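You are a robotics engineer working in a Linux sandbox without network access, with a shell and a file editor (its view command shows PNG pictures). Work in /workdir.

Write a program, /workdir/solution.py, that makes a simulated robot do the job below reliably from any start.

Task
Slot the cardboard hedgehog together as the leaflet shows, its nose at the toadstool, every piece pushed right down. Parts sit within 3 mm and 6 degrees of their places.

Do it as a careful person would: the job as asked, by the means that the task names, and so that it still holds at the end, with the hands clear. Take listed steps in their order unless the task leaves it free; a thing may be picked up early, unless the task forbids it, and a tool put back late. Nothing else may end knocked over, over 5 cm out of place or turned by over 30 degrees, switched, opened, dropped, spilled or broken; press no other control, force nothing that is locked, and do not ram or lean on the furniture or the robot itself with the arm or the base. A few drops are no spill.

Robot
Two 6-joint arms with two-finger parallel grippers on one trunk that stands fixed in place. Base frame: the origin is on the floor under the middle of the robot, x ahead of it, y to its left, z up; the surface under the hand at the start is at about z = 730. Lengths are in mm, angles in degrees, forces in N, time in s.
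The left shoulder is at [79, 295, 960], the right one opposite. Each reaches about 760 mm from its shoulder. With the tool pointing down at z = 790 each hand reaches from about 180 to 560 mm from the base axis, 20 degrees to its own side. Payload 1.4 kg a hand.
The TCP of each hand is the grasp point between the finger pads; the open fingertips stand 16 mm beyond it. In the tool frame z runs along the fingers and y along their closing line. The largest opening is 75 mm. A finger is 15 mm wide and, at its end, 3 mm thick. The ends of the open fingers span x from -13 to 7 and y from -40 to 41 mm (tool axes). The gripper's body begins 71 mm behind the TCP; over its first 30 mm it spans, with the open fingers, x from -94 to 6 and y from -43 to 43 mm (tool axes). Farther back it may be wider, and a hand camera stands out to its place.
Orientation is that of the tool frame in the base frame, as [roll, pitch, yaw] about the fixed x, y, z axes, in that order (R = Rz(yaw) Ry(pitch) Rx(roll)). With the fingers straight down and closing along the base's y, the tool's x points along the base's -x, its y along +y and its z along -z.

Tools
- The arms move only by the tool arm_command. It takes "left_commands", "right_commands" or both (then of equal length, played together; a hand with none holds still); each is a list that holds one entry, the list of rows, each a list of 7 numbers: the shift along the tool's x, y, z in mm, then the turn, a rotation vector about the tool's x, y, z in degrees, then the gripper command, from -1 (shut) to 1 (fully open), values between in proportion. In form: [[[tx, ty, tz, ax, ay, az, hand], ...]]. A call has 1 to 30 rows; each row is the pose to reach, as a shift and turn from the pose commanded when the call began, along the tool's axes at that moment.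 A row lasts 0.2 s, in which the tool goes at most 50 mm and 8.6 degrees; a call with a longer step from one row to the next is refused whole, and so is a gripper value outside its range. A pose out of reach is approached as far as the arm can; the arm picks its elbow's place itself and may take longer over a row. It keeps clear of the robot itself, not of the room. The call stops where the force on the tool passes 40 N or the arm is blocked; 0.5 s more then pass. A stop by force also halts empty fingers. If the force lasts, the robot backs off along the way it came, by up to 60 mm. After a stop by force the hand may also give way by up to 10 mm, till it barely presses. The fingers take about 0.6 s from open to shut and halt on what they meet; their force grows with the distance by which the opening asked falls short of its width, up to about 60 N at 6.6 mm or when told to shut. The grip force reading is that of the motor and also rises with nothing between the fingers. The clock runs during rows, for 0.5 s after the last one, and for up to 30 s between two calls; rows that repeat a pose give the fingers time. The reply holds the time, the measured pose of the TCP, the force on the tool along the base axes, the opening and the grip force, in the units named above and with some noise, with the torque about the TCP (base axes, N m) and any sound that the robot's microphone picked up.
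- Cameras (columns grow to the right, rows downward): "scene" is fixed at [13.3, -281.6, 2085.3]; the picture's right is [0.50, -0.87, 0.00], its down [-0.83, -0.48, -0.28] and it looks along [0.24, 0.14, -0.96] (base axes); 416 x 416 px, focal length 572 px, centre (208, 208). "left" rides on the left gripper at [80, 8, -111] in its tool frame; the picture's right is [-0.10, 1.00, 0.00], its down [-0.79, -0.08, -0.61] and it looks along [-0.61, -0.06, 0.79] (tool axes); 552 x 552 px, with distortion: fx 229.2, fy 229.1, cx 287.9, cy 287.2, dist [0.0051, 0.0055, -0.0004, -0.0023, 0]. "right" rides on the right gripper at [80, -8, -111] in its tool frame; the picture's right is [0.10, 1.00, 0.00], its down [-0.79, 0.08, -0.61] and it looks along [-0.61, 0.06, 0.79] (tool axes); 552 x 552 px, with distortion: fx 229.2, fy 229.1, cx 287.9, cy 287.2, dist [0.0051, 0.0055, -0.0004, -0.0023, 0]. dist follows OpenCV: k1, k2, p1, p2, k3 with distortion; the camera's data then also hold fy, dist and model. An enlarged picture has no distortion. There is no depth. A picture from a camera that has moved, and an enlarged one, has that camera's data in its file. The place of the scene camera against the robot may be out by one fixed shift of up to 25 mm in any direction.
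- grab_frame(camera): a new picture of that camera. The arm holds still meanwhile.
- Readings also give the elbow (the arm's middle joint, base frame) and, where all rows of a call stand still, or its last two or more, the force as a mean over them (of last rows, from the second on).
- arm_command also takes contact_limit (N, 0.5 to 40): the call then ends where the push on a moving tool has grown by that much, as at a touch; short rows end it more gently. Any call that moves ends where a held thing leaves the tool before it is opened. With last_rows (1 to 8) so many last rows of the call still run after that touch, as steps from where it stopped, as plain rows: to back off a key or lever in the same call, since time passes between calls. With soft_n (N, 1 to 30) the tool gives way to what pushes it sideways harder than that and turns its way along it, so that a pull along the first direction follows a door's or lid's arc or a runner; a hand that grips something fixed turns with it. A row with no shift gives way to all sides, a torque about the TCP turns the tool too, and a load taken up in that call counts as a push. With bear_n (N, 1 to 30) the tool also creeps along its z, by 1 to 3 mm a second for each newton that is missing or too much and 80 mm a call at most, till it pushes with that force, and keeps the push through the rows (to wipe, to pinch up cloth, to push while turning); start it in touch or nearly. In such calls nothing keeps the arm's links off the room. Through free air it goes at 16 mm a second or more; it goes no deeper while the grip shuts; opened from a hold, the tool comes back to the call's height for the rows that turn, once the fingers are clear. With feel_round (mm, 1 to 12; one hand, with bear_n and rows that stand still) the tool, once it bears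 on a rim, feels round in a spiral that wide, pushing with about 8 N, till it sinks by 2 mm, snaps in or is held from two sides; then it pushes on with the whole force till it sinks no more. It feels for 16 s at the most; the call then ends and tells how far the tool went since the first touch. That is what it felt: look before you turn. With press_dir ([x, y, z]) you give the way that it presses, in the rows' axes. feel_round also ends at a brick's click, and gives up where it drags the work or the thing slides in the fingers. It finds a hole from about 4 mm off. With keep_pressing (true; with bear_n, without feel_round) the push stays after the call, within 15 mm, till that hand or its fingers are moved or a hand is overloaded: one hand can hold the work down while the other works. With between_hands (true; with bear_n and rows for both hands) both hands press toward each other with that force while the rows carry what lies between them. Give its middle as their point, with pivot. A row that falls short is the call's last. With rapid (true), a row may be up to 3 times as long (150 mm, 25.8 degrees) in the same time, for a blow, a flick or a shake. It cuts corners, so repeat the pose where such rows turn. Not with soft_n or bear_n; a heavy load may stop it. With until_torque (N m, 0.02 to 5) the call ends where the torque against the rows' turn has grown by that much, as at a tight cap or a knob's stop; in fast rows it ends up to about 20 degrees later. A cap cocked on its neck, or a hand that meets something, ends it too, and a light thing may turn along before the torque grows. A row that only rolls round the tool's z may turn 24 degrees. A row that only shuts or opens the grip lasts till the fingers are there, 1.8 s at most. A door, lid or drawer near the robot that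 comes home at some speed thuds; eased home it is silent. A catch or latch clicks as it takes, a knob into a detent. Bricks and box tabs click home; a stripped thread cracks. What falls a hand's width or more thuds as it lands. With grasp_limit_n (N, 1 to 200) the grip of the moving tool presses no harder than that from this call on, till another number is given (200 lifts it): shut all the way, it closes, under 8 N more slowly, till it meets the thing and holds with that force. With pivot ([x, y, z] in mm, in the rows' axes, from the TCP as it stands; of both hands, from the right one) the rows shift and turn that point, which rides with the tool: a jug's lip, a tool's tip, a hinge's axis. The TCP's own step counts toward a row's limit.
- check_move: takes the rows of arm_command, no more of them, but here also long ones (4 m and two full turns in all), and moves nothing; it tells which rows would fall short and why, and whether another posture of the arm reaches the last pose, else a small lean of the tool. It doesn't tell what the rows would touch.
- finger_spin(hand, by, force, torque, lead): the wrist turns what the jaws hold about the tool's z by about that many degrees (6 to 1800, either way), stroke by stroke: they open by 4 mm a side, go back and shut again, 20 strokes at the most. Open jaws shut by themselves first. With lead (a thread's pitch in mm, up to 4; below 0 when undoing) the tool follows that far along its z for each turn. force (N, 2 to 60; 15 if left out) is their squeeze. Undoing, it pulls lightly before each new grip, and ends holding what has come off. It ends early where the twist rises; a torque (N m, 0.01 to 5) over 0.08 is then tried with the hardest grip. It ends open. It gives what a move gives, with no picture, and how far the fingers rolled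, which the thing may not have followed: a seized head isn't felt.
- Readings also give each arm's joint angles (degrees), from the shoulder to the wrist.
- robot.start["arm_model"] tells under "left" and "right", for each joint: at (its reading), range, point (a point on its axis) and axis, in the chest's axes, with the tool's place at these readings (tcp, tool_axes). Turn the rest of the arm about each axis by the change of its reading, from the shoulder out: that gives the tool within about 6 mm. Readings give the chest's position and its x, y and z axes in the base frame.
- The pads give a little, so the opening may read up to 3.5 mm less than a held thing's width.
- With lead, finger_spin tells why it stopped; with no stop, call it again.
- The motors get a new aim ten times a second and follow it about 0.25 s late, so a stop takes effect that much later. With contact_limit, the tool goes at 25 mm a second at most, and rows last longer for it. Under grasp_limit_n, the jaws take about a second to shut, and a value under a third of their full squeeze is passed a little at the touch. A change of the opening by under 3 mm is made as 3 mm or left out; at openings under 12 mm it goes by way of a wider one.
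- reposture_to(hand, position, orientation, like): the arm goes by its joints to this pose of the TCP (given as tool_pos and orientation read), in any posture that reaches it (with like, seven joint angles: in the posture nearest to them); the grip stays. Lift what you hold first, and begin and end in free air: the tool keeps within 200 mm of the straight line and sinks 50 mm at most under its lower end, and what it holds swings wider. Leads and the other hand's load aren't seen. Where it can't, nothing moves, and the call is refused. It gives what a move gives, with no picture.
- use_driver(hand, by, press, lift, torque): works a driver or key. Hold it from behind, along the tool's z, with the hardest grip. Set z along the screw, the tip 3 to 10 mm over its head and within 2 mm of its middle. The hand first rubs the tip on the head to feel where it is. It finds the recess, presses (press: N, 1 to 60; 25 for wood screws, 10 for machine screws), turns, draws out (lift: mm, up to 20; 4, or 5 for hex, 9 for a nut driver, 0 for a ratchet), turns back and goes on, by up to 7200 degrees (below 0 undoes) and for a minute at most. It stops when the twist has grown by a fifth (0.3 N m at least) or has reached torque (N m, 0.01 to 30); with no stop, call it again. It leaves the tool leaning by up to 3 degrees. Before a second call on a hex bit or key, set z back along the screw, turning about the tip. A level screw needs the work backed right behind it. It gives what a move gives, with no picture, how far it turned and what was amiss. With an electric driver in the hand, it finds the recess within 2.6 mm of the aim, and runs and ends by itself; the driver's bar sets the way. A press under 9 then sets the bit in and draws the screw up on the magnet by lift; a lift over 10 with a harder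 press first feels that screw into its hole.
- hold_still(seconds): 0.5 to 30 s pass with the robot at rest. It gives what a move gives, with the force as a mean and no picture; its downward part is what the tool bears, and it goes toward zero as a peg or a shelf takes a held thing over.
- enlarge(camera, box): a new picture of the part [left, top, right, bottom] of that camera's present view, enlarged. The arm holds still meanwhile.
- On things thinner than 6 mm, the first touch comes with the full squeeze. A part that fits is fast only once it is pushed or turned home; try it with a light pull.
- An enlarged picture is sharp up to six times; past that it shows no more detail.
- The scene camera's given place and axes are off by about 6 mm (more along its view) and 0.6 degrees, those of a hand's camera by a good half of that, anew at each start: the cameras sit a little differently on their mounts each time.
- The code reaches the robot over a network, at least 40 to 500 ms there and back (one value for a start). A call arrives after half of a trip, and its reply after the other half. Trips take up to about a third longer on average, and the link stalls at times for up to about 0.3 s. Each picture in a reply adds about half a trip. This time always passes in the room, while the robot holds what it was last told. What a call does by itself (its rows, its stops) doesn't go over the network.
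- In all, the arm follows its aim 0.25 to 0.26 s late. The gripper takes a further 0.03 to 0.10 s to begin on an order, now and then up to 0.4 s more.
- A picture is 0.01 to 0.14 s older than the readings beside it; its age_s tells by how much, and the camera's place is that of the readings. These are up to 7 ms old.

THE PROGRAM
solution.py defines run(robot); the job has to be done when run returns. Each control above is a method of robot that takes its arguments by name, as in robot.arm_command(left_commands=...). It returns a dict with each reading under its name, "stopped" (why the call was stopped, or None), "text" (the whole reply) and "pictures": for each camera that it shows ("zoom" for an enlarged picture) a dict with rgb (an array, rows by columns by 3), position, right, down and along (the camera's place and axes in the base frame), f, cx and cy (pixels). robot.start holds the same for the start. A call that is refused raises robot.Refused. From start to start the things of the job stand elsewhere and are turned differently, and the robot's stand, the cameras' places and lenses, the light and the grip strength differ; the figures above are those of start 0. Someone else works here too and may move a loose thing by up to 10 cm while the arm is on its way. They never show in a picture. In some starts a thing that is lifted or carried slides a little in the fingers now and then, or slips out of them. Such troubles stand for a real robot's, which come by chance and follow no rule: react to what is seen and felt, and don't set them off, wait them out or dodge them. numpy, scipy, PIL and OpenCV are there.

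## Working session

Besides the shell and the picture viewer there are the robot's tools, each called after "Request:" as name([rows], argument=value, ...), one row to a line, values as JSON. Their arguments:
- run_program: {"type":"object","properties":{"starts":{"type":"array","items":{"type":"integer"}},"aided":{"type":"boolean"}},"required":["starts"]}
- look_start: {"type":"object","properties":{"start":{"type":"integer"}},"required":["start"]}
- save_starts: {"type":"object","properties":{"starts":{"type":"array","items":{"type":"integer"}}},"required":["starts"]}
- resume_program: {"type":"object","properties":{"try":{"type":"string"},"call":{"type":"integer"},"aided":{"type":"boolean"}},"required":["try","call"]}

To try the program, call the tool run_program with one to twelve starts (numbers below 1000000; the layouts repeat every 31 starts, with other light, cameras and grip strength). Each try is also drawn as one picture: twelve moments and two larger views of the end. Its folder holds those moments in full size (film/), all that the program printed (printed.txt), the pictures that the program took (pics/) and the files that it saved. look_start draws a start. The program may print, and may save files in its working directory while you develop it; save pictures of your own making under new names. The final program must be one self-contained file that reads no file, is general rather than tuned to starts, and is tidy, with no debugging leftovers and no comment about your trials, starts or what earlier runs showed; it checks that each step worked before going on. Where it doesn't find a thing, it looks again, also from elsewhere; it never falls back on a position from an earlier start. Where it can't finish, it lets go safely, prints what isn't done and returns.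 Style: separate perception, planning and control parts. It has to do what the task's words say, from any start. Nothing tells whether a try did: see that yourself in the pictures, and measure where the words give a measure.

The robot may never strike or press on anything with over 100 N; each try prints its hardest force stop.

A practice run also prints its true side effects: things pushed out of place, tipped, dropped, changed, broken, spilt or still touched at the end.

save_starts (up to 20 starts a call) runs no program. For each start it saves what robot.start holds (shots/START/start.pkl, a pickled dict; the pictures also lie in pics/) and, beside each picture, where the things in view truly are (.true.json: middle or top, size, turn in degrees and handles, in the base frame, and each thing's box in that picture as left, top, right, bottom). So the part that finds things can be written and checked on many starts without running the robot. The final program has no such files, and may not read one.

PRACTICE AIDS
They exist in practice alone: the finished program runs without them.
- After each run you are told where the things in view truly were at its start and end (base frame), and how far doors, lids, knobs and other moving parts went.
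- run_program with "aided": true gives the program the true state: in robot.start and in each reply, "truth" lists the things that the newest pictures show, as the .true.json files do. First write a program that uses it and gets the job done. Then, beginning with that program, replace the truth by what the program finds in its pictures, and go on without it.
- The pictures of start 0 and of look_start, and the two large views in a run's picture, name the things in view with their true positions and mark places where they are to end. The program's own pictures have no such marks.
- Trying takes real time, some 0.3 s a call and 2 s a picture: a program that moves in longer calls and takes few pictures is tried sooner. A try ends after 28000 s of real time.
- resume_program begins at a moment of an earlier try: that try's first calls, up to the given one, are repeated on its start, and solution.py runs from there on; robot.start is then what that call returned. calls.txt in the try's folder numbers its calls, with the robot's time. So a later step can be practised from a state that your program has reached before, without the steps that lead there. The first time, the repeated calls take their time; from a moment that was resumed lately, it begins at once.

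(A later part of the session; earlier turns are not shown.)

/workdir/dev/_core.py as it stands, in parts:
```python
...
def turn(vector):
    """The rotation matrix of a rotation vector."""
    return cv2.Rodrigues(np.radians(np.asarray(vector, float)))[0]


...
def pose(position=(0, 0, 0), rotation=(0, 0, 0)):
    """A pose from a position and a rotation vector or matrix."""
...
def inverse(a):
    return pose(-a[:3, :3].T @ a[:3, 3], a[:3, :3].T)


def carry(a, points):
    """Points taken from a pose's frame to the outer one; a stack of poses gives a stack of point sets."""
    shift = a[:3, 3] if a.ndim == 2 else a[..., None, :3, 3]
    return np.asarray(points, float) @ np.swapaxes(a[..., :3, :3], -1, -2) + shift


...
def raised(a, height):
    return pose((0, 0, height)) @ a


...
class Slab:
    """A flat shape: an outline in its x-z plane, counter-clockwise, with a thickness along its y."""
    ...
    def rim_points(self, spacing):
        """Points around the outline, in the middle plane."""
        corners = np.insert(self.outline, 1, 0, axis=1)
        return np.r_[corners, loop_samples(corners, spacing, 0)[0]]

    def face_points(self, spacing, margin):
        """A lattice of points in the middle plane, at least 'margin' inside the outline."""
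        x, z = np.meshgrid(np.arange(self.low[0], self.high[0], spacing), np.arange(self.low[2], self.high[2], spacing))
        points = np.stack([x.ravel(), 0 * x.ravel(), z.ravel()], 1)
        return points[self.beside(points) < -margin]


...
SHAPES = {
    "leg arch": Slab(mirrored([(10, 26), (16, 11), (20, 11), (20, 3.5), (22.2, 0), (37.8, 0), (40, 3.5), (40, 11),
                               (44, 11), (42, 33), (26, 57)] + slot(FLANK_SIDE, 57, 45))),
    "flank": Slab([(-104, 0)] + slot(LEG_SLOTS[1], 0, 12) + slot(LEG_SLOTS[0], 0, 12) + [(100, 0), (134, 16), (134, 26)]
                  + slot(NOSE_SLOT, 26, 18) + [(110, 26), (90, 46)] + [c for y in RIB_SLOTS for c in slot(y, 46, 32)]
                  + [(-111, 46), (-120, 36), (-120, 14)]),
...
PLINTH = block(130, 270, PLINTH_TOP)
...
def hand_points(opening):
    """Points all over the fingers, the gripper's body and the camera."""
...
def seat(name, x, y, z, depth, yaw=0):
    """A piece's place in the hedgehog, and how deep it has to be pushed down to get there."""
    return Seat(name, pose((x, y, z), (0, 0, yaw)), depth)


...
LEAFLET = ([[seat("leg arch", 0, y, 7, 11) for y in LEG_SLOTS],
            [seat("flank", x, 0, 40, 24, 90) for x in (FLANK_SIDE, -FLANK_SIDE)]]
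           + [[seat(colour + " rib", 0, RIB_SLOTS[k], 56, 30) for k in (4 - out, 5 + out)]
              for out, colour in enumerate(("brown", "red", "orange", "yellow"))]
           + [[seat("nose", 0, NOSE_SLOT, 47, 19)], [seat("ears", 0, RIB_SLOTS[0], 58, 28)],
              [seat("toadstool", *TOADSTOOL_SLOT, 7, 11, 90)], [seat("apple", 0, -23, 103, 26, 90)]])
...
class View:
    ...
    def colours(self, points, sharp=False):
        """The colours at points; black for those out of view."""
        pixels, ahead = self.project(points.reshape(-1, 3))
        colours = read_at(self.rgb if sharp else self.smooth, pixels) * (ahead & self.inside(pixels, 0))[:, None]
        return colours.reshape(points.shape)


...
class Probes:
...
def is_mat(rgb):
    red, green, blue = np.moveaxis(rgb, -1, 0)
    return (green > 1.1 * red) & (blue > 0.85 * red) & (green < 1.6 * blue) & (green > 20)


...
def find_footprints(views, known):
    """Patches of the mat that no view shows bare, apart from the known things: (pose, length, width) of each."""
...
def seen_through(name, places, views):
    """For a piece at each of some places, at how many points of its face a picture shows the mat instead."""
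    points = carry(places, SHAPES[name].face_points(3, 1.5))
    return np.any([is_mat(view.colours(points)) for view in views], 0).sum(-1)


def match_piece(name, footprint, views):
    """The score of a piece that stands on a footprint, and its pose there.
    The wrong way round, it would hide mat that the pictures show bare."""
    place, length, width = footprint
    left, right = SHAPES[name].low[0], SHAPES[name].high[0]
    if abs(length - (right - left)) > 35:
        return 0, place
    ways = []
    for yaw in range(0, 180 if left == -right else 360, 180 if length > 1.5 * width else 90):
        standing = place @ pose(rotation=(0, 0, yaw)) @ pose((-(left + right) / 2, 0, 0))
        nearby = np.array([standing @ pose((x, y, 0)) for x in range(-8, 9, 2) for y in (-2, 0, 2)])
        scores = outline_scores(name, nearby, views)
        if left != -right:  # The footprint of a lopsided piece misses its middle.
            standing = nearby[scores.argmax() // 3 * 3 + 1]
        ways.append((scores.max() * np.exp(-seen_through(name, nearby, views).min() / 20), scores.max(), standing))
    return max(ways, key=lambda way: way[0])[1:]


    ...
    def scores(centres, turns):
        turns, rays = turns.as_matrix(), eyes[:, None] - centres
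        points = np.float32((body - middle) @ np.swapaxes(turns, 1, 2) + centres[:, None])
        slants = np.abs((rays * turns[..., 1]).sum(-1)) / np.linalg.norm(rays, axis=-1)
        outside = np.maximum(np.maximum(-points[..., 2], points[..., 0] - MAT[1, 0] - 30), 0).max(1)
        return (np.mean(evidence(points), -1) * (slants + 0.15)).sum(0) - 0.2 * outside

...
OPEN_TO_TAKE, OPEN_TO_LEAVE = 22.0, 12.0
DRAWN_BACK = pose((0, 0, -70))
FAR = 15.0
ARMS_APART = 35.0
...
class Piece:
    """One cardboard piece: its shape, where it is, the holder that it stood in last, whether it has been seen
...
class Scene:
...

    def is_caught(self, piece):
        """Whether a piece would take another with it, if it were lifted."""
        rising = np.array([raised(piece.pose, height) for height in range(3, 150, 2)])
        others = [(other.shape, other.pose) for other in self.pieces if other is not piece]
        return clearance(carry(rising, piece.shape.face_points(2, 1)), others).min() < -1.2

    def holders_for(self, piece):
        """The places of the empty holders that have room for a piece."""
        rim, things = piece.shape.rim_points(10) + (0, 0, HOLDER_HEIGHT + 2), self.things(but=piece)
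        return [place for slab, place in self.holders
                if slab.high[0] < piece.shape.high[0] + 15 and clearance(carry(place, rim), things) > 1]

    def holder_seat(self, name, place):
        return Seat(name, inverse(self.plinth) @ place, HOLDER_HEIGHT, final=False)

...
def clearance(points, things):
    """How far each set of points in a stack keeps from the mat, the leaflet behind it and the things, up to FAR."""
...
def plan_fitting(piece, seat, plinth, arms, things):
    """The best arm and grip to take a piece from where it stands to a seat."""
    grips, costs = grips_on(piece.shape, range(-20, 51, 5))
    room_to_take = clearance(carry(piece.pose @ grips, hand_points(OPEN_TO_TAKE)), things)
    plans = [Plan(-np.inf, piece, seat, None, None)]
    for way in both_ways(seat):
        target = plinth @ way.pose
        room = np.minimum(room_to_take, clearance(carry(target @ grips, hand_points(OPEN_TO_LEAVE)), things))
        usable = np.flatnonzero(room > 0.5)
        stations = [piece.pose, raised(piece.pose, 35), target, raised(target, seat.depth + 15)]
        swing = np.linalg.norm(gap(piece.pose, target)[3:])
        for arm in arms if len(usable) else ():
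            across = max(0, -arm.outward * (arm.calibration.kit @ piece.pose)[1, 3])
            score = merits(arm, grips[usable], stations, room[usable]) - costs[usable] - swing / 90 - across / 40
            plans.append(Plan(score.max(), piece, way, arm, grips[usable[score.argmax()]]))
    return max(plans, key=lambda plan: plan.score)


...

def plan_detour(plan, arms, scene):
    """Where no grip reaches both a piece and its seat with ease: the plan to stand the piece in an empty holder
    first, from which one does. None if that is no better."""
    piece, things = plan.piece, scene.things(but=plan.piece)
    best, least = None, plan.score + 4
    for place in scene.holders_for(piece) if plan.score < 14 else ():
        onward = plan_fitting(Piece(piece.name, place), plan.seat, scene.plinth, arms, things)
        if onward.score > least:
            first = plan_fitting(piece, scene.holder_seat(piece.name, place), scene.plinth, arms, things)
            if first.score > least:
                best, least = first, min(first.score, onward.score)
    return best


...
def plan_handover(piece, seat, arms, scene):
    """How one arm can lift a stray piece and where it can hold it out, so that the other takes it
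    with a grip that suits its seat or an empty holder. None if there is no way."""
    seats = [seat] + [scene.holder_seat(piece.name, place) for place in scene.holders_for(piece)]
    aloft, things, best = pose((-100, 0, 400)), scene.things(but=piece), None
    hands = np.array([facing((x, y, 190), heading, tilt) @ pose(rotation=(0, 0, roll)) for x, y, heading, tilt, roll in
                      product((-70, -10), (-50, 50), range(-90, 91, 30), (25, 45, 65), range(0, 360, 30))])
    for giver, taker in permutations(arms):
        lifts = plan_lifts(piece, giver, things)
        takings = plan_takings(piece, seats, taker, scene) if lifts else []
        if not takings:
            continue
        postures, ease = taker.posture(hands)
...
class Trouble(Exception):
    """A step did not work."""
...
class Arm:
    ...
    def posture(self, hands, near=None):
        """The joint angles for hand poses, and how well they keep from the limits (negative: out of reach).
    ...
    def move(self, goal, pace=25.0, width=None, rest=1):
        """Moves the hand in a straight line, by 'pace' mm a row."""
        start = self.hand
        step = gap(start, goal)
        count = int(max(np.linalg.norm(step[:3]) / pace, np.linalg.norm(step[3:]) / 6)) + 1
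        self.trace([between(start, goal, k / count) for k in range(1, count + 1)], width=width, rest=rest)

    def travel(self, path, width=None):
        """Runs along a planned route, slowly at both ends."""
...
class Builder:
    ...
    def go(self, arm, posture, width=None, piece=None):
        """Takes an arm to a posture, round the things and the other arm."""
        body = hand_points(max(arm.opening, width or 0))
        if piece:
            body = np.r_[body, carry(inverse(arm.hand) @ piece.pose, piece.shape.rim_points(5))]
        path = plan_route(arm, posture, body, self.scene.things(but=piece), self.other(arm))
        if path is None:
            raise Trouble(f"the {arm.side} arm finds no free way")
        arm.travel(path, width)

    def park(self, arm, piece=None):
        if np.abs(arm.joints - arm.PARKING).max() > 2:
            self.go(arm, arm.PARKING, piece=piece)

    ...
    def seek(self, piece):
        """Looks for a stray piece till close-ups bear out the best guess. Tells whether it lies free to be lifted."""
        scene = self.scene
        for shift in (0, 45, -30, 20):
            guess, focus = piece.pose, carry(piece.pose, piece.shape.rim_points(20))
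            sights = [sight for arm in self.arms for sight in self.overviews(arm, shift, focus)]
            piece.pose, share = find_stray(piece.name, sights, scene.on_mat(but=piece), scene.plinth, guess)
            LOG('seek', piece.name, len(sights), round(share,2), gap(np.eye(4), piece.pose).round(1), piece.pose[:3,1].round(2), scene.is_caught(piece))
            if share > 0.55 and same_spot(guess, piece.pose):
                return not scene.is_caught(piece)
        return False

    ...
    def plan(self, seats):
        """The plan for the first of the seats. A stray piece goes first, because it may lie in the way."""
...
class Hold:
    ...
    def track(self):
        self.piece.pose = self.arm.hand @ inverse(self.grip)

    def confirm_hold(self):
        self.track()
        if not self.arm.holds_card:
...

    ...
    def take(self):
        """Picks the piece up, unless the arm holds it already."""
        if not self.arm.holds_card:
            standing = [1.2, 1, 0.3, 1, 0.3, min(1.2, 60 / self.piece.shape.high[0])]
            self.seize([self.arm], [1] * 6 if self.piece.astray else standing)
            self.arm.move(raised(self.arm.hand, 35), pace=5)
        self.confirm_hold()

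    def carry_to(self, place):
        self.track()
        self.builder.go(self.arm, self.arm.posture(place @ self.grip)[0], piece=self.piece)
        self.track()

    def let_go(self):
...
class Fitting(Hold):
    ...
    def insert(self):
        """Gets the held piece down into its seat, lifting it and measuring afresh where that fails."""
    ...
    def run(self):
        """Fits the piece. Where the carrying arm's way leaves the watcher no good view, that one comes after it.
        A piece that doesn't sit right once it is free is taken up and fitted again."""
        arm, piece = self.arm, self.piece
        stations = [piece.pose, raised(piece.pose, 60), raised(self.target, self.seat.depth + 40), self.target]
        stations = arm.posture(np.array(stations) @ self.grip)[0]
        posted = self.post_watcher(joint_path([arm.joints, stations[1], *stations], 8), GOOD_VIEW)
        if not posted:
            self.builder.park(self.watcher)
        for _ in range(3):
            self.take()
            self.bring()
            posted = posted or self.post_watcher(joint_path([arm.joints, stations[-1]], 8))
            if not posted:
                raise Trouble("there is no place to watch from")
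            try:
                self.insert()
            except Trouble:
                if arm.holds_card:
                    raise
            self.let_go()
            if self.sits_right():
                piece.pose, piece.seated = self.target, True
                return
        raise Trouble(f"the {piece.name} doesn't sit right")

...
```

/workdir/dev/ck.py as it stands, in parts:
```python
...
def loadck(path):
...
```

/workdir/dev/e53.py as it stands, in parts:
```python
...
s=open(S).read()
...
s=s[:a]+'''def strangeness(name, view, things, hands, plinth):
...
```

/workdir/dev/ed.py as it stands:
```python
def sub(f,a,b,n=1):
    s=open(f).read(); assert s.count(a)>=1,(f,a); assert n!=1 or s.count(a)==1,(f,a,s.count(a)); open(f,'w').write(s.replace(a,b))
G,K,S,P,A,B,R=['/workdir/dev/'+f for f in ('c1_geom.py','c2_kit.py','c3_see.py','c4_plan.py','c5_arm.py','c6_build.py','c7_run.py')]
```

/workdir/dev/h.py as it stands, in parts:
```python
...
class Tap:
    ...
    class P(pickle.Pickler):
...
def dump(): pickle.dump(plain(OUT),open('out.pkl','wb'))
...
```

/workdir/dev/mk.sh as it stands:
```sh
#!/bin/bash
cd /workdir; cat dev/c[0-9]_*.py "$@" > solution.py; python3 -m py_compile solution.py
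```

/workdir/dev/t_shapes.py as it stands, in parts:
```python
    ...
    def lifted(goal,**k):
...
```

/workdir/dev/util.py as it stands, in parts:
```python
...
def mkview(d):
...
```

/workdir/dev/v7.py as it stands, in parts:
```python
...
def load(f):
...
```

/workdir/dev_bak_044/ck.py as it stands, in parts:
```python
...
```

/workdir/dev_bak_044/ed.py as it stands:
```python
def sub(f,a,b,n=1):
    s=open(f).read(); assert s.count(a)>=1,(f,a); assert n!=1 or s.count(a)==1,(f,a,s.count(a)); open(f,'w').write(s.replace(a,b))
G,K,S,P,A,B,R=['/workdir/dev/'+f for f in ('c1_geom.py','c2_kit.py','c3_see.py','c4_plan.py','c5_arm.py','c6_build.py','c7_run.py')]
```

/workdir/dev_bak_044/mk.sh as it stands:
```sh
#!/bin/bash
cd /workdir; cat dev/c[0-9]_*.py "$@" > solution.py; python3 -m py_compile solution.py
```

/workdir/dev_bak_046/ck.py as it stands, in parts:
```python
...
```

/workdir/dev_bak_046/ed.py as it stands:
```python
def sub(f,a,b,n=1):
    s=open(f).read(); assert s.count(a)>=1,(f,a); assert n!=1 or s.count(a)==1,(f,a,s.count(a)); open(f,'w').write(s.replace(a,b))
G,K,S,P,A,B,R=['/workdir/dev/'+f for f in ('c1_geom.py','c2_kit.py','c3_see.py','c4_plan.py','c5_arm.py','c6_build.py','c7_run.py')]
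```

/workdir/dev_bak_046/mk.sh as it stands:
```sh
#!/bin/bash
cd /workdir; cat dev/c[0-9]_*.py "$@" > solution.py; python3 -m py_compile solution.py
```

View /workdir/a.png

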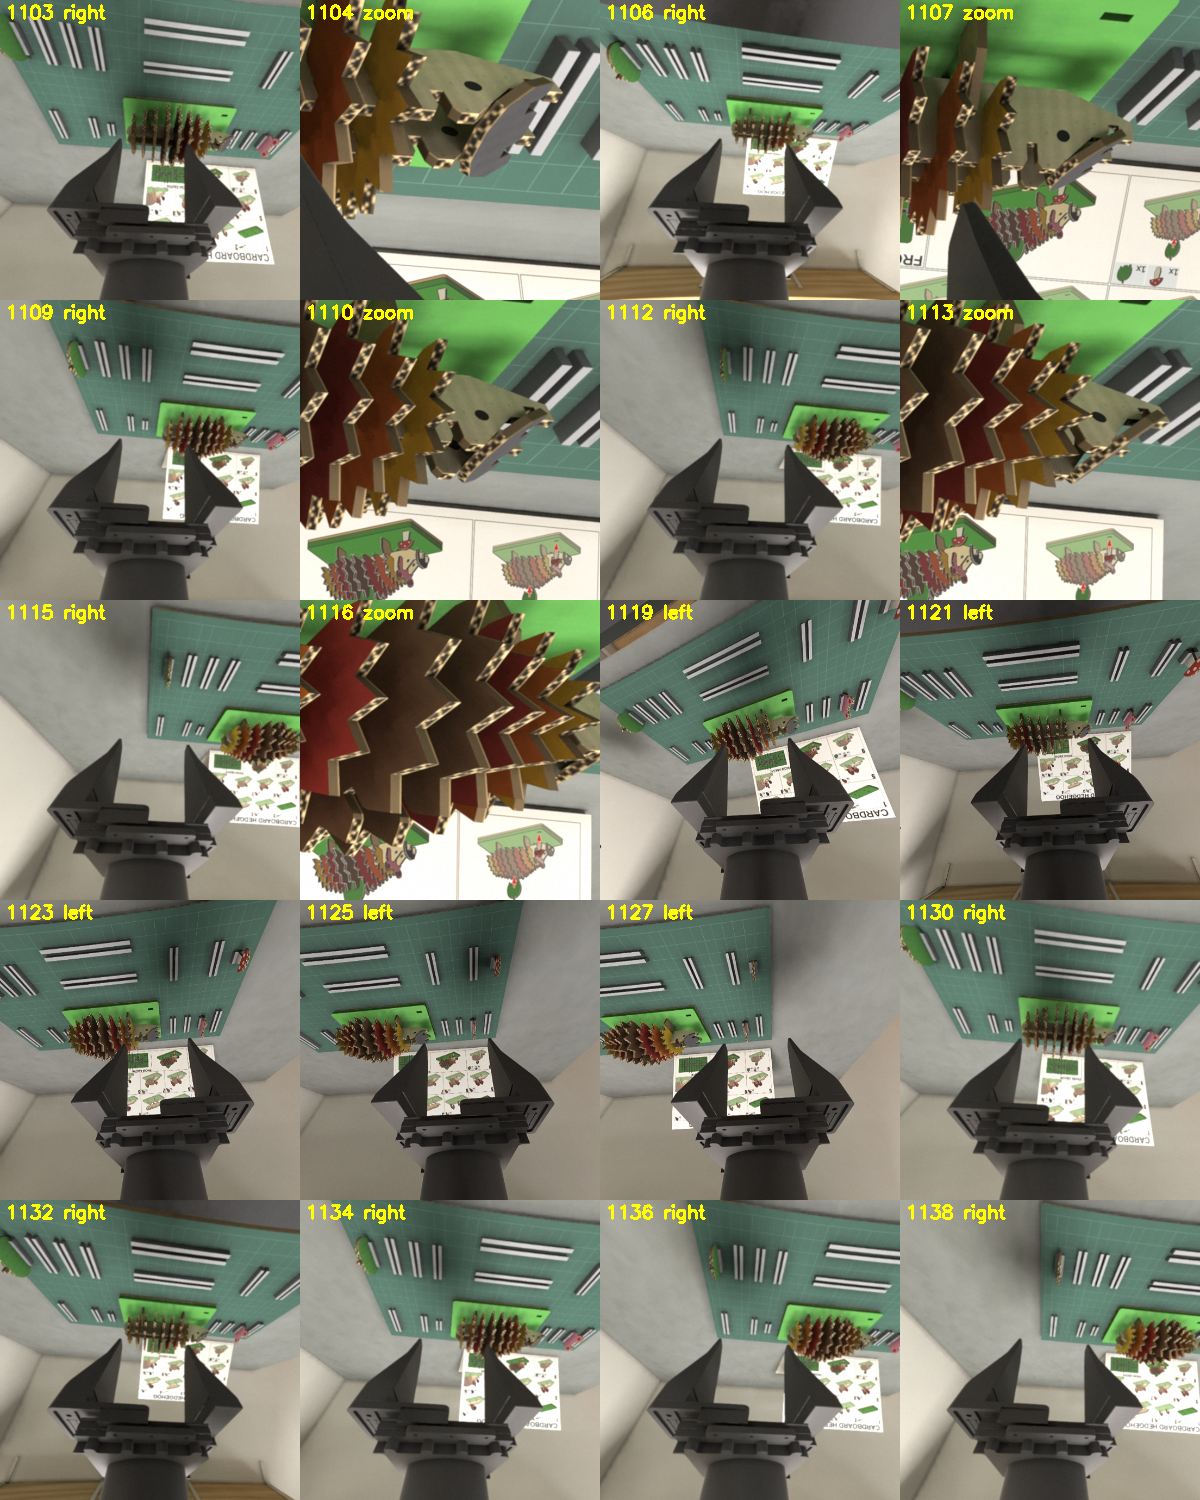

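```bash
cd /workdir/dev && cat util.py | head -40; cat > fp.py <<'EOF'
from util import *
import multiprocessing as mp; cv2.setNumThreads(0)
un=lambda l:[(Slab(o,t),p) for (_,o,t),p in l]
def one(a):
    run,which=a
    O=pickle.load(open(run+'/out.pkl','rb')); ks=[k for k in O if k.startswith('ov_')]
    ks=ks[:10] if which==0 else ks[-10:]
    views=[mkview(O[k]) for k in ks]; plinth=O[ks[0]]['extra'][0]
    known=[(PLINTH,plinth)]
    if which: known+=[(SHAPES[s.name],plinth@s.pose) for st in LEAFLET for s in st][:12]
    fps=find_footprints(views,known); out=[]
    for f in fps:
        best=[]
        for name in SHAPES:
            sc,pl=match_piece(name,f,views)
            if sc>0.1:
                nearby=np.array([pl@pose((x,y,0)) for x in range(-8,9,2) for y in (-2,0,2)])
                n=seen_through(name,nearby,views).min()
                best.append((round(float(sc),2),name,int(n),len(SHAPES[name].face_points(3,1.5))))
        out.append(((inverse(plinth)@f[0])[:2,3].round().tolist(),sorted(best)[::-1][:2]))
    return run,which,out
if __name__=='__main__':
    jobs=[('/workdir/runs/051_start880220',1)]+[(r,0) for r in sorted(glob.glob('/workdir/runs/044_*')+glob.glob('/workdir/runs/051_*')+glob.glob('/workdir/runs/040_*'))]
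    with mp.Pool(2) as P: R=P.map(one,jobs,1)
    pickle.dump(R,open('fp.pkl','wb'))
    for o in R[0][2]: print(o)
    from collections import defaultdict
    D=defaultdict(list)
    for run,w,out in R[1:]:
        for p,b in out:
            if b: D[b[0][1]].append((b[0][2],b[0][0]))
    for n,v in D.items(): print(n,len(SHAPES[n].face_points(3,1.5)),len(v),sorted(x[0] for x in v)[-8:],sorted(x[1] for x in v)[:4])
EOF
time python3 fp.py
```

```text
import glob, pickle, sys, os, json
import numpy as np, cv2
np.set_printoptions(suppress=True,linewidth=170)
src=''.join(open(f).read() for f in sorted(glob.glob('/workdir/dev/c[0-9]_*.py')))
open('/workdir/dev/_core.py','w').write(src)
sys.path.insert(0,'/workdir/dev')
from _core import *
def unplain(o):
    if isinstance(o,(tuple,list)):
        if len(o)==3 and isinstance(o[0],str) and o[0]=='slab': return Slab(o[1],o[2])
        return [unplain(v) for v in o]
    return o
def LOG(*a): pass
import _core; _core.LOG=LOG
def mkview(d):
    v=View(dict(rgb=d['rgb'],right=[1,0,0],down=[0,1,0],along=[0,0,1],position=[0,0,0],f=d['focal'][0],fy=d['focal'][1],cx=d['centre'][0]+.5,cy=d['centre'][1]+.5,dist=d['dist']))
    v.pose=d['pose']; v.extra=unplain(d.get('extra')); return v
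def save(path,im): cv2.imwrite(path,np.ascontiguousarray(np.clip(im,0,255).astype(np.uint8)[...,::-1]))
def rect(v,T,u0,u1,v0,v1,res,axes=(0,2),off=0,gain=1.5,du=10):
    a,b=np.meshgrid(u0+(np.arange(int((u1-u0)/res))+.5)*res,v1-(np.arange(int((v1-v0)/res))+.5)*res)
    X=np.full(a.shape+(3,),float(off)); X[...,axes[0]]=a; X[...,axes[1]]=b
    px,ok=v.project(carry(T,X)); px[~ok]=-10
    im=cv2.remap(v.rgb,px.astype(np.float32),None,cv2.INTER_CUBIC)
    im=np.ascontiguousarray((255*np.clip(im/255,0,1)**(1/gain)).astype(np.uint8))
    if du:
      for u in range(-400,400,du):
        x=int(round((u-u0)/res-.5))
        if 0<=x<im.shape[1]: im[::4,x]=(0,255,255); cv2.putText(im,str(u),(x+2,10),0,0.33,(255,255,255))
        y=int(round((v1-u)/res-.5))
        if 0<=y<im.shape[0]: im[y,::4]=(0,255,255); cv2.putText(im,str(u),(0,y-2),0,0.33,(255,255,255))
    return im
def tile(ims,cols):
    h=max(i.shape[0] for i in ims);w=max(i.shape[1] for i in ims)
    W=np.zeros((h*((len(ims)+cols-1)//cols),w*cols,3),np.uint8)
    for k,i in enumerate(ims): W[k//cols*h:k//cols*h+i.shape[0],k%cols*w:k%cols*w+i.shape[1]]=np.clip(i,0,255)
    return W
def lastrun(k=1): return sorted(glob.glob('/workdir/runs/*/'))[-k]
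def draw(v,slab,T,scale=1,gamma=.6,seen=None,r=None):
    im=cv2.resize((255*(v.rgb/255)**gamma).astype(np.uint8),None,fx=scale,fy=scale,interpolation=cv2.INTER_CUBIC)
    P=lambda q:tuple((((q+.5)*scale-.5)*16).round().astype(int))
([-139.0, -310.0], [(0.45, 'apple', 37, 250)])
([26.0, -309.0], [])
([-140.0, -264.0], [(0.16, 'nose', 38, 109), (0.12, 'apple', 162, 250)])
([-140.0, -219.0], [(0.36, 'nose', 38, 109)])
([25.0, -219.0], [(0.22, 'nose', 50, 109)])
([-140.0, -174.0], [(0.24, 'nose', 28, 109)])
([26.0, -174.0], [(0.19, 'nose', 61, 109)])
([-180.0, 1.0], [])
([-124.0, 1.0], [])
([-140.0, 176.0], [(0.42, 'nose', 90, 109)])
([25.0, 176.0], [(0.39, 'nose', 55, 109)])
([25.0, 221.0], [(0.41, 'nose', 62, 109)])
([-139.0, 266.0], [(0.21, 'nose', 58, 109)])
([27.0, 266.0], [(0.65, 'ears', 0, 217), (0.31, 'leg arch', 120, 331)])
([26.0, 310.0], [])
([-140.0, 311.0], [(0.45, 'toadstool', 0, 94), (0.25, 'nose', 42, 109)])
apple 250 30 [15, 16, 16, 16, 17, 19, 19, 21] [0.36, 0.39, 0.41, 0.41]
leg arch 331 60 [0, 0, 0, 0, 0, 0, 0, 0] [0.55, 0.56, 0.56, 0.57]
brown rib 765 60 [0, 0, 0, 0, 0, 0, 0, 1] [0.6, 0.63, 0.66, 0.67]
yellow rib 306 60 [0, 0, 0, 0, 0, 0, 0, 0] [0.58, 0.6, 0.63, 0.63]
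orange rib 439 60 [0, 0, 0, 0, 0, 0, 0, 0] [0.56, 0.57, 0.6, 0.62]
red rib 593 60 [0, 0, 0, 0, 0, 0, 1, 1] [0.47, 0.51, 0.53, 0.58]
nose 109 41 [36, 37, 39, 39, 39, 40, 40, 41] [0.27, 0.33, 0.33, 0.33]
flank 937 60 [7, 8, 8, 8, 9, 10, 24, 29] [0.38, 0.4, 0.41, 0.41]
ears 217 30 [0, 0, 0, 0, 0, 0, 0, 0] [0.63, 0.64, 0.65, 0.66]
toadstool 94 19 [0, 0, 0, 0, 0, 0, 0, 0] [0.29, 0.32, 0.34, 0.34]
real	0m55.157s
user	1m41.922s
sys	0m3.426s
```

```bash
cd /workdir/dev && python3 -c "
import pickle
R=pickle.load(open('fp.pkl','rb'))
print(sorted(b[0][2] for r in R[1:] for p,b in r[2] if b and b[0][1]=='nose' and p[1]<0))"
cat > e55.py <<'EOF'
from ed import *
sub(S,'''    """For a piece at each of some places, at how many points of its face a picture shows the mat instead."""
    points = carry(places, SHAPES[name].face_points(3, 1.5))
    return np.any([is_mat(view.colours(points)) for view in views], 0).sum(-1)
''','''    """For a piece at the likeliest of some places, at which points of its face a picture shows the mat instead."""
    points = carry(places, SHAPES[name].face_points(3, 1.5))
    return min(np.any([is_mat(view.colours(points)) for view in views], 0), key=np.sum)
''')
sub(S,'''    The wrong way round, it would hide mat that the pictures show bare."""''',
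'''    The wrong way round, or in a holder that is empty, it would hide mat that the pictures show bare."""''')
sub(S,'''        ways.append((scores.max() * np.exp(-seen_through(name, nearby, views).min() / 20), scores.max(), standing))
''','''        bare = seen_through(name, nearby, views)
        ways.append((scores.max() * np.exp(-bare.sum() / 20), scores.max() * (bare.mean() < 0.25), standing))
''')
sub(P,'''    def is_caught(self, piece):
        """Whether a piece would take another with it, if it were lifted."""
        rising = np.array([raised(piece.pose, height) for height in range(3, 150, 2)])
        others = [(other.shape, other.pose) for other in self.pieces if other is not piece]
        return clearance(carry(rising, piece.shape.face_points(2, 1)), others).min() < -1.2

''','')
sub(P,'''def plan_detour(plan, arms, scene):
    """Where no grip reaches both a piece and its seat with ease: the plan to stand the piece in an empty holder
    first, from which one does. None if that is no better."""
    piece, things = plan.piece, scene.things(but=plan.piece)
    best, least = None, plan.score + 4
    for place in scene.holders_for(piece) if plan.score < 14 else ():
        onward = plan_fitting(Piece(piece.name, place), plan.seat, scene.plinth, arms, things)
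        if onward.score > least:
            first = plan_fitting(piece, scene.holder_seat(piece.name, place), scene.plinth, arms, things)
            if first.score > least:
                best, least = first, min(first.score, onward.score)
    return best
''','''def plan_stops(piece, seat, arms, scene):
    """The empty holders as seats for a piece, each with the score of the way on from there to its own seat."""
    for place in scene.holders_for(piece):
        onward = plan_fitting(Piece(piece.name, place), seat, scene.plinth, arms, scene.things(but=piece))
        yield scene.holder_seat(piece.name, place), onward.score


def plan_detour(plan, arms, scene):
    """Where no grip reaches both a piece and its seat with ease: the plan to stand the piece in an empty holder
    first, from which one does. None if that is no better."""
    best, least = None, plan.score + 4
    for stop, onward in plan_stops(plan.piece, plan.seat, arms, scene) if plan.score < 14 else ():
        if onward > least:
            first = plan_fitting(plan.piece, stop, scene.plinth, arms, scene.things(but=plan.piece))
            if first.score > least:
                best, least = first, min(first.score, onward)
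    return best


def plan_way_out(piece, scene, hand=np.zeros((0, 3))):
    """The shift that frees a stray piece, along with the points of the hand that holds it, so that it can rise:
    straight up, or at a slant from under another piece. None if it is caught."""
    body = np.r_[carry(piece.pose, piece.shape.face_points(2, 1)), hand]
    overhead, ways = [(other.shape, other.pose) for other in scene.pieces if other is not piece], [(-np.inf, None)]
    for slant, heading in [(0, 0), *product((30, 55, 75), range(0, 360, 45))]:
        shift = turn((0, 0, heading)) @ turn((0, slant, 0)) @ (0, 0, LIFT)
        path = np.r_[np.linspace(shift / 10, shift, 16), np.linspace(shift, shift + (0, 0, 100), 50)]
        room = clearance(body + path[:, None], scene.things(but=piece) if slant else overhead)
        if room.min() > -1.2:
            ways.append((min(room[8:].min(), 2) - slant / 20, shift))
    return max(ways, key=lambda way: way[0])[1]
''')
sub(P,'''DRAWN_BACK = pose((0, 0, -70))
''','''LIFT = 35.0
DRAWN_BACK = pose((0, 0, -70))
''')
sub(P,'''stations = [piece.pose, raised(piece.pose, 35), target,''','''stations = [piece.pose, raised(piece.pose, LIFT), target,''')
sub(P,'''    seats = [seat] + [scene.holder_seat(piece.name, place) for place in scene.holders_for(piece)]
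''','''    seats = [seat] + [stop for stop, onward in plan_stops(piece, seat, arms, scene) if onward > 8]
''')
sub(B,''', scene.is_caught(piece))''',''', plan_way_out(piece, scene))''')
sub(B,'''return not scene.is_caught(piece)''','''return plan_way_out(piece, scene) is not None''')
sub(B,'''            self.arm.move(raised(self.arm.hand, 35), pace=5)
        self.confirm_hold()

    def carry_to(self, place):
        self.track()
        self.builder.go(self.arm, self.arm.posture(place @ self.grip)[0], piece=self.piece)
        self.track()
''','''            self.lift()
        self.confirm_hold()

    def lift(self):
        self.track()
        hand = carry(self.arm.hand, hand_points(self.span))
        shift = plan_way_out(self.piece, self.scene, hand) if self.piece.astray else (0, 0, LIFT)
        if shift is None:
            raise Trouble(f"the {self.piece.name} is caught under another piece")
        self.arm.move(pose(shift) @ self.arm.hand, pace=5)

    def carry_to(self, place):
        self.track()
        self.builder.go(self.arm, self.arm.posture(place @ self.grip)[0], piece=self.piece)

    def park_other(self):
        """Parks the other arm; this one goes first if it is in the way."""
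        other = self.builder.other(self.arm)
        try:
            self.builder.park(other)
        except Trouble:
            self.builder.park(self.arm, self.piece if self.arm.holds_card else None)
            self.builder.park(other)
''')
sub(B,'''        """Takes an arm to a posture, round the things and the other arm."""
        body = hand_points(max(arm.opening, width or 0))
        if piece:
            body = np.r_[body, carry(inverse(arm.hand) @ piece.pose, piece.shape.rim_points(5))]
''','''        """Takes an arm to a posture with the piece that it holds, round the things and the other arm."""
        body, back = hand_points(max(arm.opening, width or 0)), inverse(arm.hand)
        if piece:
            body = np.r_[body, carry(back @ piece.pose, piece.shape.rim_points(5))]
''')
sub(B,'''        arm.travel(path, width)

    def park''','''        arm.travel(path, width)
        if piece:
            piece.pose = arm.hand @ back @ piece.pose

    def park''')
sub(B,'''        if not posted:
            self.builder.park(self.watcher)
''','''        if not posted:
            self.park_other()
''')
sub(B,'''        self.builder.park(self.watcher)
        self.take()
''','''        self.park_other()
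        self.take()
''')
sub(B,'''                    self.builder.park(self.watcher)
                    if attempt:''','''                    self.park_other()
                    if attempt:''')
EOF
PYTHONPATH=. python3 e55.py && python3 - <<'EOF'
import sys; sys.path.insert(0,'/workdir/dev')
from ck import *
import time
for r,ks in (('049_start582283',range(1,6)),('051_start527604',range(1,7)),('051_start880220',range(1,7))):
  for k in ks:
    b=loadck(f'/workdir/runs/{r}/ck_s{k}.pkl')
    s=[p for p in b.scene.pieces if p.astray][0]; t=time.time(); print(r,k,s.name,plan_way_out(s,b.scene),round(time.time()-t,1))
EOF
```

```text
[1, 2, 2, 2, 2, 2, 2, 3, 3, 3, 3, 3, 3, 3, 4, 4, 4, 4, 4, 4, 4, 4, 4, 5, 5, 6, 6, 6, 7, 7]
049_start582283 1 red rib [ 0.  0. 35.] 1.1
049_start582283 2 red rib [ 0.  0. 35.] 1.4
049_start582283 3 orange rib [ 0.  0. 35.] 0.9
049_start582283 4 orange rib [ 0.  0. 35.] 0.8
049_start582283 5 yellow rib [28.67032155  0.         20.07517527] 0.8
051_start527604 1 flank [ 0.  0. 35.] 1.8
051_start527604 2 flank [ 0.  0. 35.] 1.7
051_start527604 3 brown rib [ 0.  0. 35.] 1.3
051_start527604 4 brown rib [ 0.  0. 35.] 1.3
051_start527604 5 brown rib [ 0.  0. 35.] 1.1
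051_start527604 6 brown rib [ 0.  0. 35.] 1.2
051_start880220 1 leg arch [ 0.  0. 35.] 0.8
051_start880220 2 orange rib [ 0.  0. 35.] 0.4
051_start880220 3 orange rib [ 0.  0. 35.] 1.2
051_start880220 4 yellow rib [ 0.  0. 35.] 1.0
051_start880220 5 yellow rib [ 0.  0. 35.] 1.0
051_start880220 6 yellow rib [ 0.  0. 35.] 1.0
```

```bash
cd /workdir && dev/mk.sh dev/h.py dev/t6.py && python3 -c "
import random; random.seed(52); print([random.randint(1000,999999) for _ in range(5)])"
```

```text
[282350, 58171, 923779, 761911, 538486]
```

Request:
run_program(starts=[170803,282350,58171,923779,761911,538486])

```text
start 170803: the program ran to its end; ended at 1124 s after 654 calls; force stops 0; side effects: none; picture: runs/052_start170803/film.png
truly, at the start (base frame, mm): leg arch middle [550.0, 310.0, 778.0], turned -90.0 degrees; leg arch middle [550.0, -310.0, 778.0], turned -90.0 degrees; hedgehog flank middle [400.0, 7.0, 773.0], turned -90.0 degrees; hedgehog flank middle [345.0, 7.0, 773.0], turned -90.0 degrees; yellow spiny rib middle [550.0, 220.0, 777.0], turned -90.0 degrees; orange spiny rib middle [550.0, 175.0, 781.0], turned -90.0 degrees; red spiny rib middle [385.0, 265.0, 785.0], turned -90.0 degrees; brown spiny rib middle [385.0, 175.0, 788.0], turned -90.0 degrees; brown spiny rib middle [385.0, -265.0, 788.0], turned -90.0 degrees; red spiny rib middle [385.0, -175.0, 785.0], turned -90.0 degrees; orange spiny rib middle [550.0, -220.0, 781.0], turned -90.0 degrees; yellow spiny rib middle [385.0, -220.0, 777.0], turned -90.0 degrees; ear piece middle [550.0, 265.0, 775.0], turned -90.0 degrees; nose piece middle [550.0, -175.0, 767.0], turned -90.0 degrees; card apple middle [385.0, -310.0, 783.0], turned 0.0 degrees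; card toadstool middle [385.0, 310.0, 776.0], turned 0.0 degrees
truly, at the end (base frame, mm): leg arch middle [525.0, 46.0, 785.0], turned -90.0 degrees; leg arch middle [525.0, -69.0, 785.0], turned -90.0 degrees; hedgehog flank middle [514.0, 7.0, 813.0], turned -90.0 degrees; hedgehog flank middle [536.0, 7.0, 813.0], turned -90.0 degrees; yellow spiny rib middle [443.0, -21.0, 777.0], turned 176.0 degrees; orange spiny rib middle [525.0, 35.0, 836.0], turned -90.0 degrees; red spiny rib middle [525.0, 12.0, 840.0], turned -90.0 degrees; brown spiny rib middle [525.0, -11.0, 844.0], turned -90.0 degrees; brown spiny rib middle [525.0, -35.0, 844.0], turned -90.0 degrees; red spiny rib middle [525.0, -57.0, 840.0], turned -90.0 degrees; orange spiny rib middle [526.0, -81.0, 836.0], turned -90.0 degrees; yellow spiny rib middle [385.0, -220.0, 777.0], turned -90.0 degrees; ear piece middle [550.0, 265.0, 775.0], turned -90.0 degrees; nose piece middle [550.0, -175.0, 767.0], turned -90.0 degrees; card apple middle [385.0, -310.0, 783.0], turned 0.0 degrees; card toadstool middle [385.0, 310.0, 776.0], turned 0.0 degrees
Trying again, because dropped on purpose.
recovered orange rib
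Trying again, because dropped on purpose.
Trying again, because the right arm was held up (stopped in row 5 (left hand): the held thing left the tool; the commanded pose is now the measured one).
Trying again, because there is no room to grip the yellow rib.
Trying again, because there is no room to grip the yellow rib.
STOP there is no room to grip the yellow rib

start 282350: the program ran to its end; ended at 465 s after 248 calls; force stops 0; side effects: none; picture: runs/052_start282350/film.png
truly, at the start (base frame, mm): leg arch middle [550.0, 210.0, 778.0], turned -90.0 degrees; leg arch middle [550.0, -410.0, 778.0], turned -90.0 degrees; hedgehog flank middle [400.0, -93.0, 773.0], turned -90.0 degrees; hedgehog flank middle [345.0, -93.0, 773.0], turned -90.0 degrees; yellow spiny rib middle [550.0, 120.0, 777.0], turned -90.0 degrees; orange spiny rib middle [550.0, 75.0, 781.0], turned -90.0 degrees; red spiny rib middle [385.0, 165.0, 785.0], turned -90.0 degrees; brown spiny rib middle [385.0, 75.0, 788.0], turned -90.0 degrees; brown spiny rib middle [385.0, -365.0, 788.0], turned -90.0 degrees; red spiny rib middle [385.0, -275.0, 785.0], turned -90.0 degrees; orange spiny rib middle [550.0, -320.0, 781.0], turned -90.0 degrees; yellow spiny rib middle [385.0, -320.0, 777.0], turned -90.0 degrees; ear piece middle [550.0, 165.0, 775.0], turned -90.0 degrees; nose piece middle [550.0, -275.0, 767.0], turned -90.0 degrees; card apple middle [385.0, -410.0, 783.0], turned 0.0 degrees; card toadstool middle [385.0, 210.0, 776.0], turned 0.0 degrees
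truly, at the end (base frame, mm): leg arch middle [524.0, -53.0, 785.0], turned -90.0 degrees; leg arch middle [525.0, -169.0, 785.0], turned -90.0 degrees; hedgehog flank middle [401.0, -93.0, 773.0], turned -90.0 degrees; hedgehog flank middle [376.0, -87.0, 761.0], turned -90.0 degrees; yellow spiny rib middle [550.0, 120.0, 777.0], turned -90.0 degrees; orange spiny rib middle [550.0, 75.0, 781.0], turned -90.0 degrees; red spiny rib middle [385.0, 165.0, 785.0], turned -90.0 degrees; brown spiny rib middle [385.0, 75.0, 788.0], turned -90.0 degrees; brown spiny rib middle [385.0, -365.0, 788.0], turned -90.0 degrees; red spiny rib middle [385.0, -275.0, 785.0], turned -90.0 degrees; orange spiny rib middle [550.0, -320.0, 781.0], turned -90.0 degrees; yellow spiny rib middle [385.0, -320.0, 777.0], turned -90.0 degrees; ear piece middle [550.0, 165.0, 775.0], turned -90.0 degrees; nose piece middle [550.0, -275.0, 767.0], turned -90.0 degrees; card apple middle [385.0, -410.0, 783.0], turned 0.0 degrees; card toadstool middle [385.0, 210.0, 776.0], turned 0.0 degrees
Trying again, because dropped on purpose.
Trying again, because there is no room to grip the flank.
Trying again, because there is no room to grip the flank.
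Trying again, because there is no room to grip the flank.
STOP there is no room to grip the flank

start 58171: the program ran to its end; ended at 1269 s after 665 calls; force stops 0; side effects: none; picture: runs/052_start58171/film.png
truly, at the start (base frame, mm): leg arch middle [450.0, 210.0, 778.0], turned -90.0 degrees; leg arch middle [450.0, -410.0, 778.0], turned -90.0 degrees; hedgehog flank middle [300.0, -93.0, 773.0], turned -90.0 degrees; hedgehog flank middle [245.0, -93.0, 773.0], turned -90.0 degrees; yellow spiny rib middle [450.0, 120.0, 777.0], turned -90.0 degrees; orange spiny rib middle [450.0, 75.0, 781.0], turned -90.0 degrees; red spiny rib middle [285.0, 165.0, 785.0], turned -90.0 degrees; brown spiny rib middle [285.0, 75.0, 788.0], turned -90.0 degrees; brown spiny rib middle [285.0, -365.0, 788.0], turned -90.0 degrees; red spiny rib middle [285.0, -275.0, 785.0], turned -90.0 degrees; orange spiny rib middle [450.0, -320.0, 781.0], turned -90.0 degrees; yellow spiny rib middle [285.0, -320.0, 777.0], turned -90.0 degrees; ear piece middle [450.0, 165.0, 775.0], turned -90.0 degrees; nose piece middle [450.0, -275.0, 767.0], turned -90.0 degrees; card apple middle [285.0, -410.0, 783.0], turned 0.0 degrees; card toadstool middle [285.0, 210.0, 776.0], turned 0.0 degrees
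truly, at the end (base frame, mm): leg arch middle [425.0, -53.0, 785.0], turned -90.0 degrees; leg arch middle [425.0, -169.0, 785.0], turned -90.0 degrees; hedgehog flank middle [414.0, -93.0, 813.0], turned -90.0 degrees; hedgehog flank middle [436.0, -92.0, 813.0], turned -90.0 degrees; yellow spiny rib middle [425.0, -42.0, 832.0], turned -89.0 degrees; orange spiny rib middle [425.0, -65.0, 836.0], turned -89.0 degrees; red spiny rib middle [425.0, -157.0, 840.0], turned -90.0 degrees; brown spiny rib middle [425.0, -111.0, 844.0], turned -90.0 degrees; brown spiny rib middle [425.0, -134.0, 844.0], turned -90.0 degrees; red spiny rib middle [425.0, -88.0, 840.0], turned -90.0 degrees; orange spiny rib middle [425.0, -180.0, 836.0], turned -90.0 degrees; yellow spiny rib middle [425.0, -203.0, 832.0], turned -90.0 degrees; ear piece middle [450.0, 165.0, 775.0], turned -90.0 degrees; nose piece middle [559.0, -33.0, 747.0], turned -88.0 degrees; card apple middle [285.0, -410.0, 783.0], turned 0.0 degrees; card toadstool middle [285.0, 210.0, 776.0], turned 0.0 degrees
Trying again, because dropped on purpose.
STOP the nose is out of sight, or caught under another piece

start 923779: the program ran to its end; ended at 725 s after 358 calls; force stops 0; side effects: none; picture: runs/052_start923779/film.png
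truly, at the start (base frame, mm): leg arch middle [500.0, 310.0, 778.0], turned -90.0 degrees; leg arch middle [500.0, -310.0, 778.0], turned -90.0 degrees; hedgehog flank middle [350.0, 7.0, 773.0], turned -90.0 degrees; hedgehog flank middle [295.0, 7.0, 773.0], turned -90.0 degrees; yellow spiny rib middle [500.0, 220.0, 777.0], turned -90.0 degrees; orange spiny rib middle [500.0, 175.0, 781.0], turned -90.0 degrees; red spiny rib middle [335.0, 265.0, 785.0], turned -90.0 degrees; brown spiny rib middle [335.0, 175.0, 788.0], turned -90.0 degrees; brown spiny rib middle [335.0, -265.0, 788.0], turned -90.0 degrees; red spiny rib middle [335.0, -175.0, 785.0], turned -90.0 degrees; orange spiny rib middle [500.0, -220.0, 781.0], turned -90.0 degrees; yellow spiny rib middle [335.0, -220.0, 777.0], turned -90.0 degrees; ear piece middle [500.0, 265.0, 775.0], turned -90.0 degrees; nose piece middle [500.0, -175.0, 767.0], turned -90.0 degrees; card apple middle [335.0, -310.0, 783.0], turned 0.0 degrees; card toadstool middle [335.0, 310.0, 776.0], turned 0.0 degrees
truly, at the end (base frame, mm): leg arch middle [476.0, 45.0, 785.0], turned -90.0 degrees; leg arch middle [475.0, -70.0, 785.0], turned -90.0 degrees; hedgehog flank middle [487.0, 6.0, 813.0], turned -90.0 degrees; hedgehog flank middle [399.0, 13.0, 766.0], turned -99.0 degrees; yellow spiny rib middle [500.0, 220.0, 777.0], turned -90.0 degrees; orange spiny rib middle [500.0, 175.0, 781.0], turned -90.0 degrees; red spiny rib middle [335.0, 265.0, 785.0], turned -90.0 degrees; brown spiny rib middle [343.0, 175.0, 788.0], turned -90.0 degrees; brown spiny rib middle [335.0, -265.0, 788.0], turned -90.0 degrees; red spiny rib middle [335.0, -175.0, 785.0], turned -90.0 degrees; orange spiny rib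 middle [500.0, -220.0, 781.0], turned -90.0 degrees; yellow spiny rib middle [335.0, -220.0, 777.0], turned -90.0 degrees; ear piece middle [500.0, 265.0, 775.0], turned -90.0 degrees; nose piece middle [500.0, -175.0, 767.0], turned -90.0 degrees; card apple middle [335.0, -310.0, 783.0], turned 0.0 degrees
Trying again, because dropped on purpose.
Trying again, because the fingers missed the flank.
Trying again, because there is no room to grip the flank.
Trying again, because there is no room to grip the flank.
STOP the left arm was held up (stopped in row 5 (left hand): the held thing left the tool; the commanded pose is now the measured one)

start 761911: the program ran to its end; ended at 419 s after 221 calls; force stops 0; side effects: none; picture: runs/052_start761911/film.png
truly, at the start (base frame, mm): leg arch middle [550.0, 310.0, 778.0], turned -90.0 degrees; leg arch middle [550.0, -310.0, 778.0], turned -90.0 degrees; hedgehog flank middle [400.0, 7.0, 773.0], turned -90.0 degrees; hedgehog flank middle [345.0, 7.0, 773.0], turned -90.0 degrees; yellow spiny rib middle [550.0, 220.0, 777.0], turned -90.0 degrees; orange spiny rib middle [550.0, 175.0, 781.0], turned -90.0 degrees; red spiny rib middle [385.0, 265.0, 785.0], turned -90.0 degrees; brown spiny rib middle [385.0, 175.0, 788.0], turned -90.0 degrees; brown spiny rib middle [385.0, -265.0, 788.0], turned -90.0 degrees; red spiny rib middle [385.0, -175.0, 785.0], turned -90.0 degrees; orange spiny rib middle [550.0, -220.0, 781.0], turned -90.0 degrees; yellow spiny rib middle [385.0, -220.0, 777.0], turned -90.0 degrees; ear piece middle [550.0, 265.0, 775.0], turned -90.0 degrees; nose piece middle [550.0, -175.0, 767.0], turned -90.0 degrees; card apple middle [385.0, -310.0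, 783.0], turned 0.0 degrees; card toadstool middle [385.0, 310.0, 776.0], turned 0.0 degrees
truly, at the end (base frame, mm): leg arch middle [532.0, 30.0, 770.0], turned 112.0 degrees; leg arch middle [550.0, -310.0, 778.0], turned -90.0 degrees; hedgehog flank middle [400.0, 7.0, 773.0], turned -90.0 degrees; hedgehog flank middle [345.0, 7.0, 773.0], turned -90.0 degrees; yellow spiny rib middle [550.0, 220.0, 777.0], turned -90.0 degrees; orange spiny rib middle [550.0, 175.0, 781.0], turned -90.0 degrees; red spiny rib middle [385.0, 265.0, 785.0], turned -90.0 degrees; brown spiny rib middle [385.0, 175.0, 788.0], turned -90.0 degrees; brown spiny rib middle [385.0, -265.0, 788.0], turned -90.0 degrees; red spiny rib middle [385.0, -175.0, 785.0], turned -90.0 degrees; orange spiny rib middle [550.0, -220.0, 781.0], turned -90.0 degrees; yellow spiny rib middle [385.0, -220.0, 777.0], turned -90.0 degrees; ear piece middle [550.0, 265.0, 775.0], turned -90.0 degrees; nose piece middle [550.0, -175.0, 767.0], turned -90.0 degrees; card apple middle [385.0, -310.0, 783.0], turned 0.0 degrees; card toadstool middle [385.0, 310.0, 776.0], turned 0.0 degrees
Trying again, because dropped on purpose.
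Trying again, because there is no room to grip the leg arch.
Trying again, because there is no room to grip the leg arch.
Trying again, because there is no room to grip the leg arch.
STOP there is no room to grip the leg arch

start 538486: the program ran to its end; ended at 1156 s after 610 calls; force stops 0; side effects: none; picture: runs/052_start538486/film.png
truly, at the start (base frame, mm): leg arch middle [500.0, 160.0, 778.0], turned -90.0 degrees; leg arch middle [500.0, -460.0, 778.0], turned -90.0 degrees; hedgehog flank middle [350.0, -143.0, 773.0], turned -90.0 degrees; hedgehog flank middle [295.0, -143.0, 773.0], turned -90.0 degrees; yellow spiny rib middle [500.0, 70.0, 777.0], turned -90.0 degrees; orange spiny rib middle [500.0, 25.0, 781.0], turned -90.0 degrees; red spiny rib middle [335.0, 115.0, 785.0], turned -90.0 degrees; brown spiny rib middle [335.0, 25.0, 788.0], turned -90.0 degrees; brown spiny rib middle [335.0, -415.0, 788.0], turned -90.0 degrees; red spiny rib middle [335.0, -325.0, 785.0], turned -90.0 degrees; orange spiny rib middle [500.0, -370.0, 781.0], turned -90.0 degrees; yellow spiny rib middle [335.0, -370.0, 777.0], turned -90.0 degrees; ear piece middle [500.0, 115.0, 775.0], turned -90.0 degrees; nose piece middle [500.0, -325.0, 767.0], turned -90.0 degrees; card apple middle [335.0, -460.0, 783.0], turned 0.0 degrees; card toadstool middle [335.0, 160.0, 776.0], turned 0.0 degrees
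truly, at the end (base frame, mm): leg arch middle [476.0, -93.0, 785.0], turned -90.0 degrees; leg arch middle [476.0, -208.0, 785.0], turned -90.0 degrees; hedgehog flank middle [464.0, -132.0, 813.0], turned -90.0 degrees; hedgehog flank middle [486.0, -132.0, 813.0], turned -90.0 degrees; yellow spiny rib middle [500.0, 70.0, 777.0], turned -90.0 degrees; orange spiny rib middle [475.0, -105.0, 836.0], turned 90.0 degrees; red spiny rib middle [475.0, -128.0, 840.0], turned -90.0 degrees; brown spiny rib middle [475.0, -151.0, 844.0], turned -91.0 degrees; brown spiny rib middle [476.0, -174.0, 844.0], turned -91.0 degrees; red spiny rib middle [475.0, -197.0, 840.0], turned -90.0 degrees; orange spiny rib middle [500.0, -370.0, 781.0], turned -90.0 degrees; yellow spiny rib middle [335.0, -370.0, 777.0], turned -90.0 degrees; ear piece middle [500.0, 115.0, 775.0], turned -90.0 degrees; nose piece middle [500.0, -325.0, 767.0], turned -90.0 degrees; card apple middle [335.0, -460.0, 783.0], turned 0.0 degrees; card toadstool middle [335.0, 160.0, 776.0], turned 0.0 degrees
Trying again, because dropped on purpose.
recovered brown rib
Trying again, because dropped on purpose.
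recovered red rib
Trying again, because dropped on purpose.
recovered red rib
Trying again, because dropped on purpose.
recovered orange rib
```

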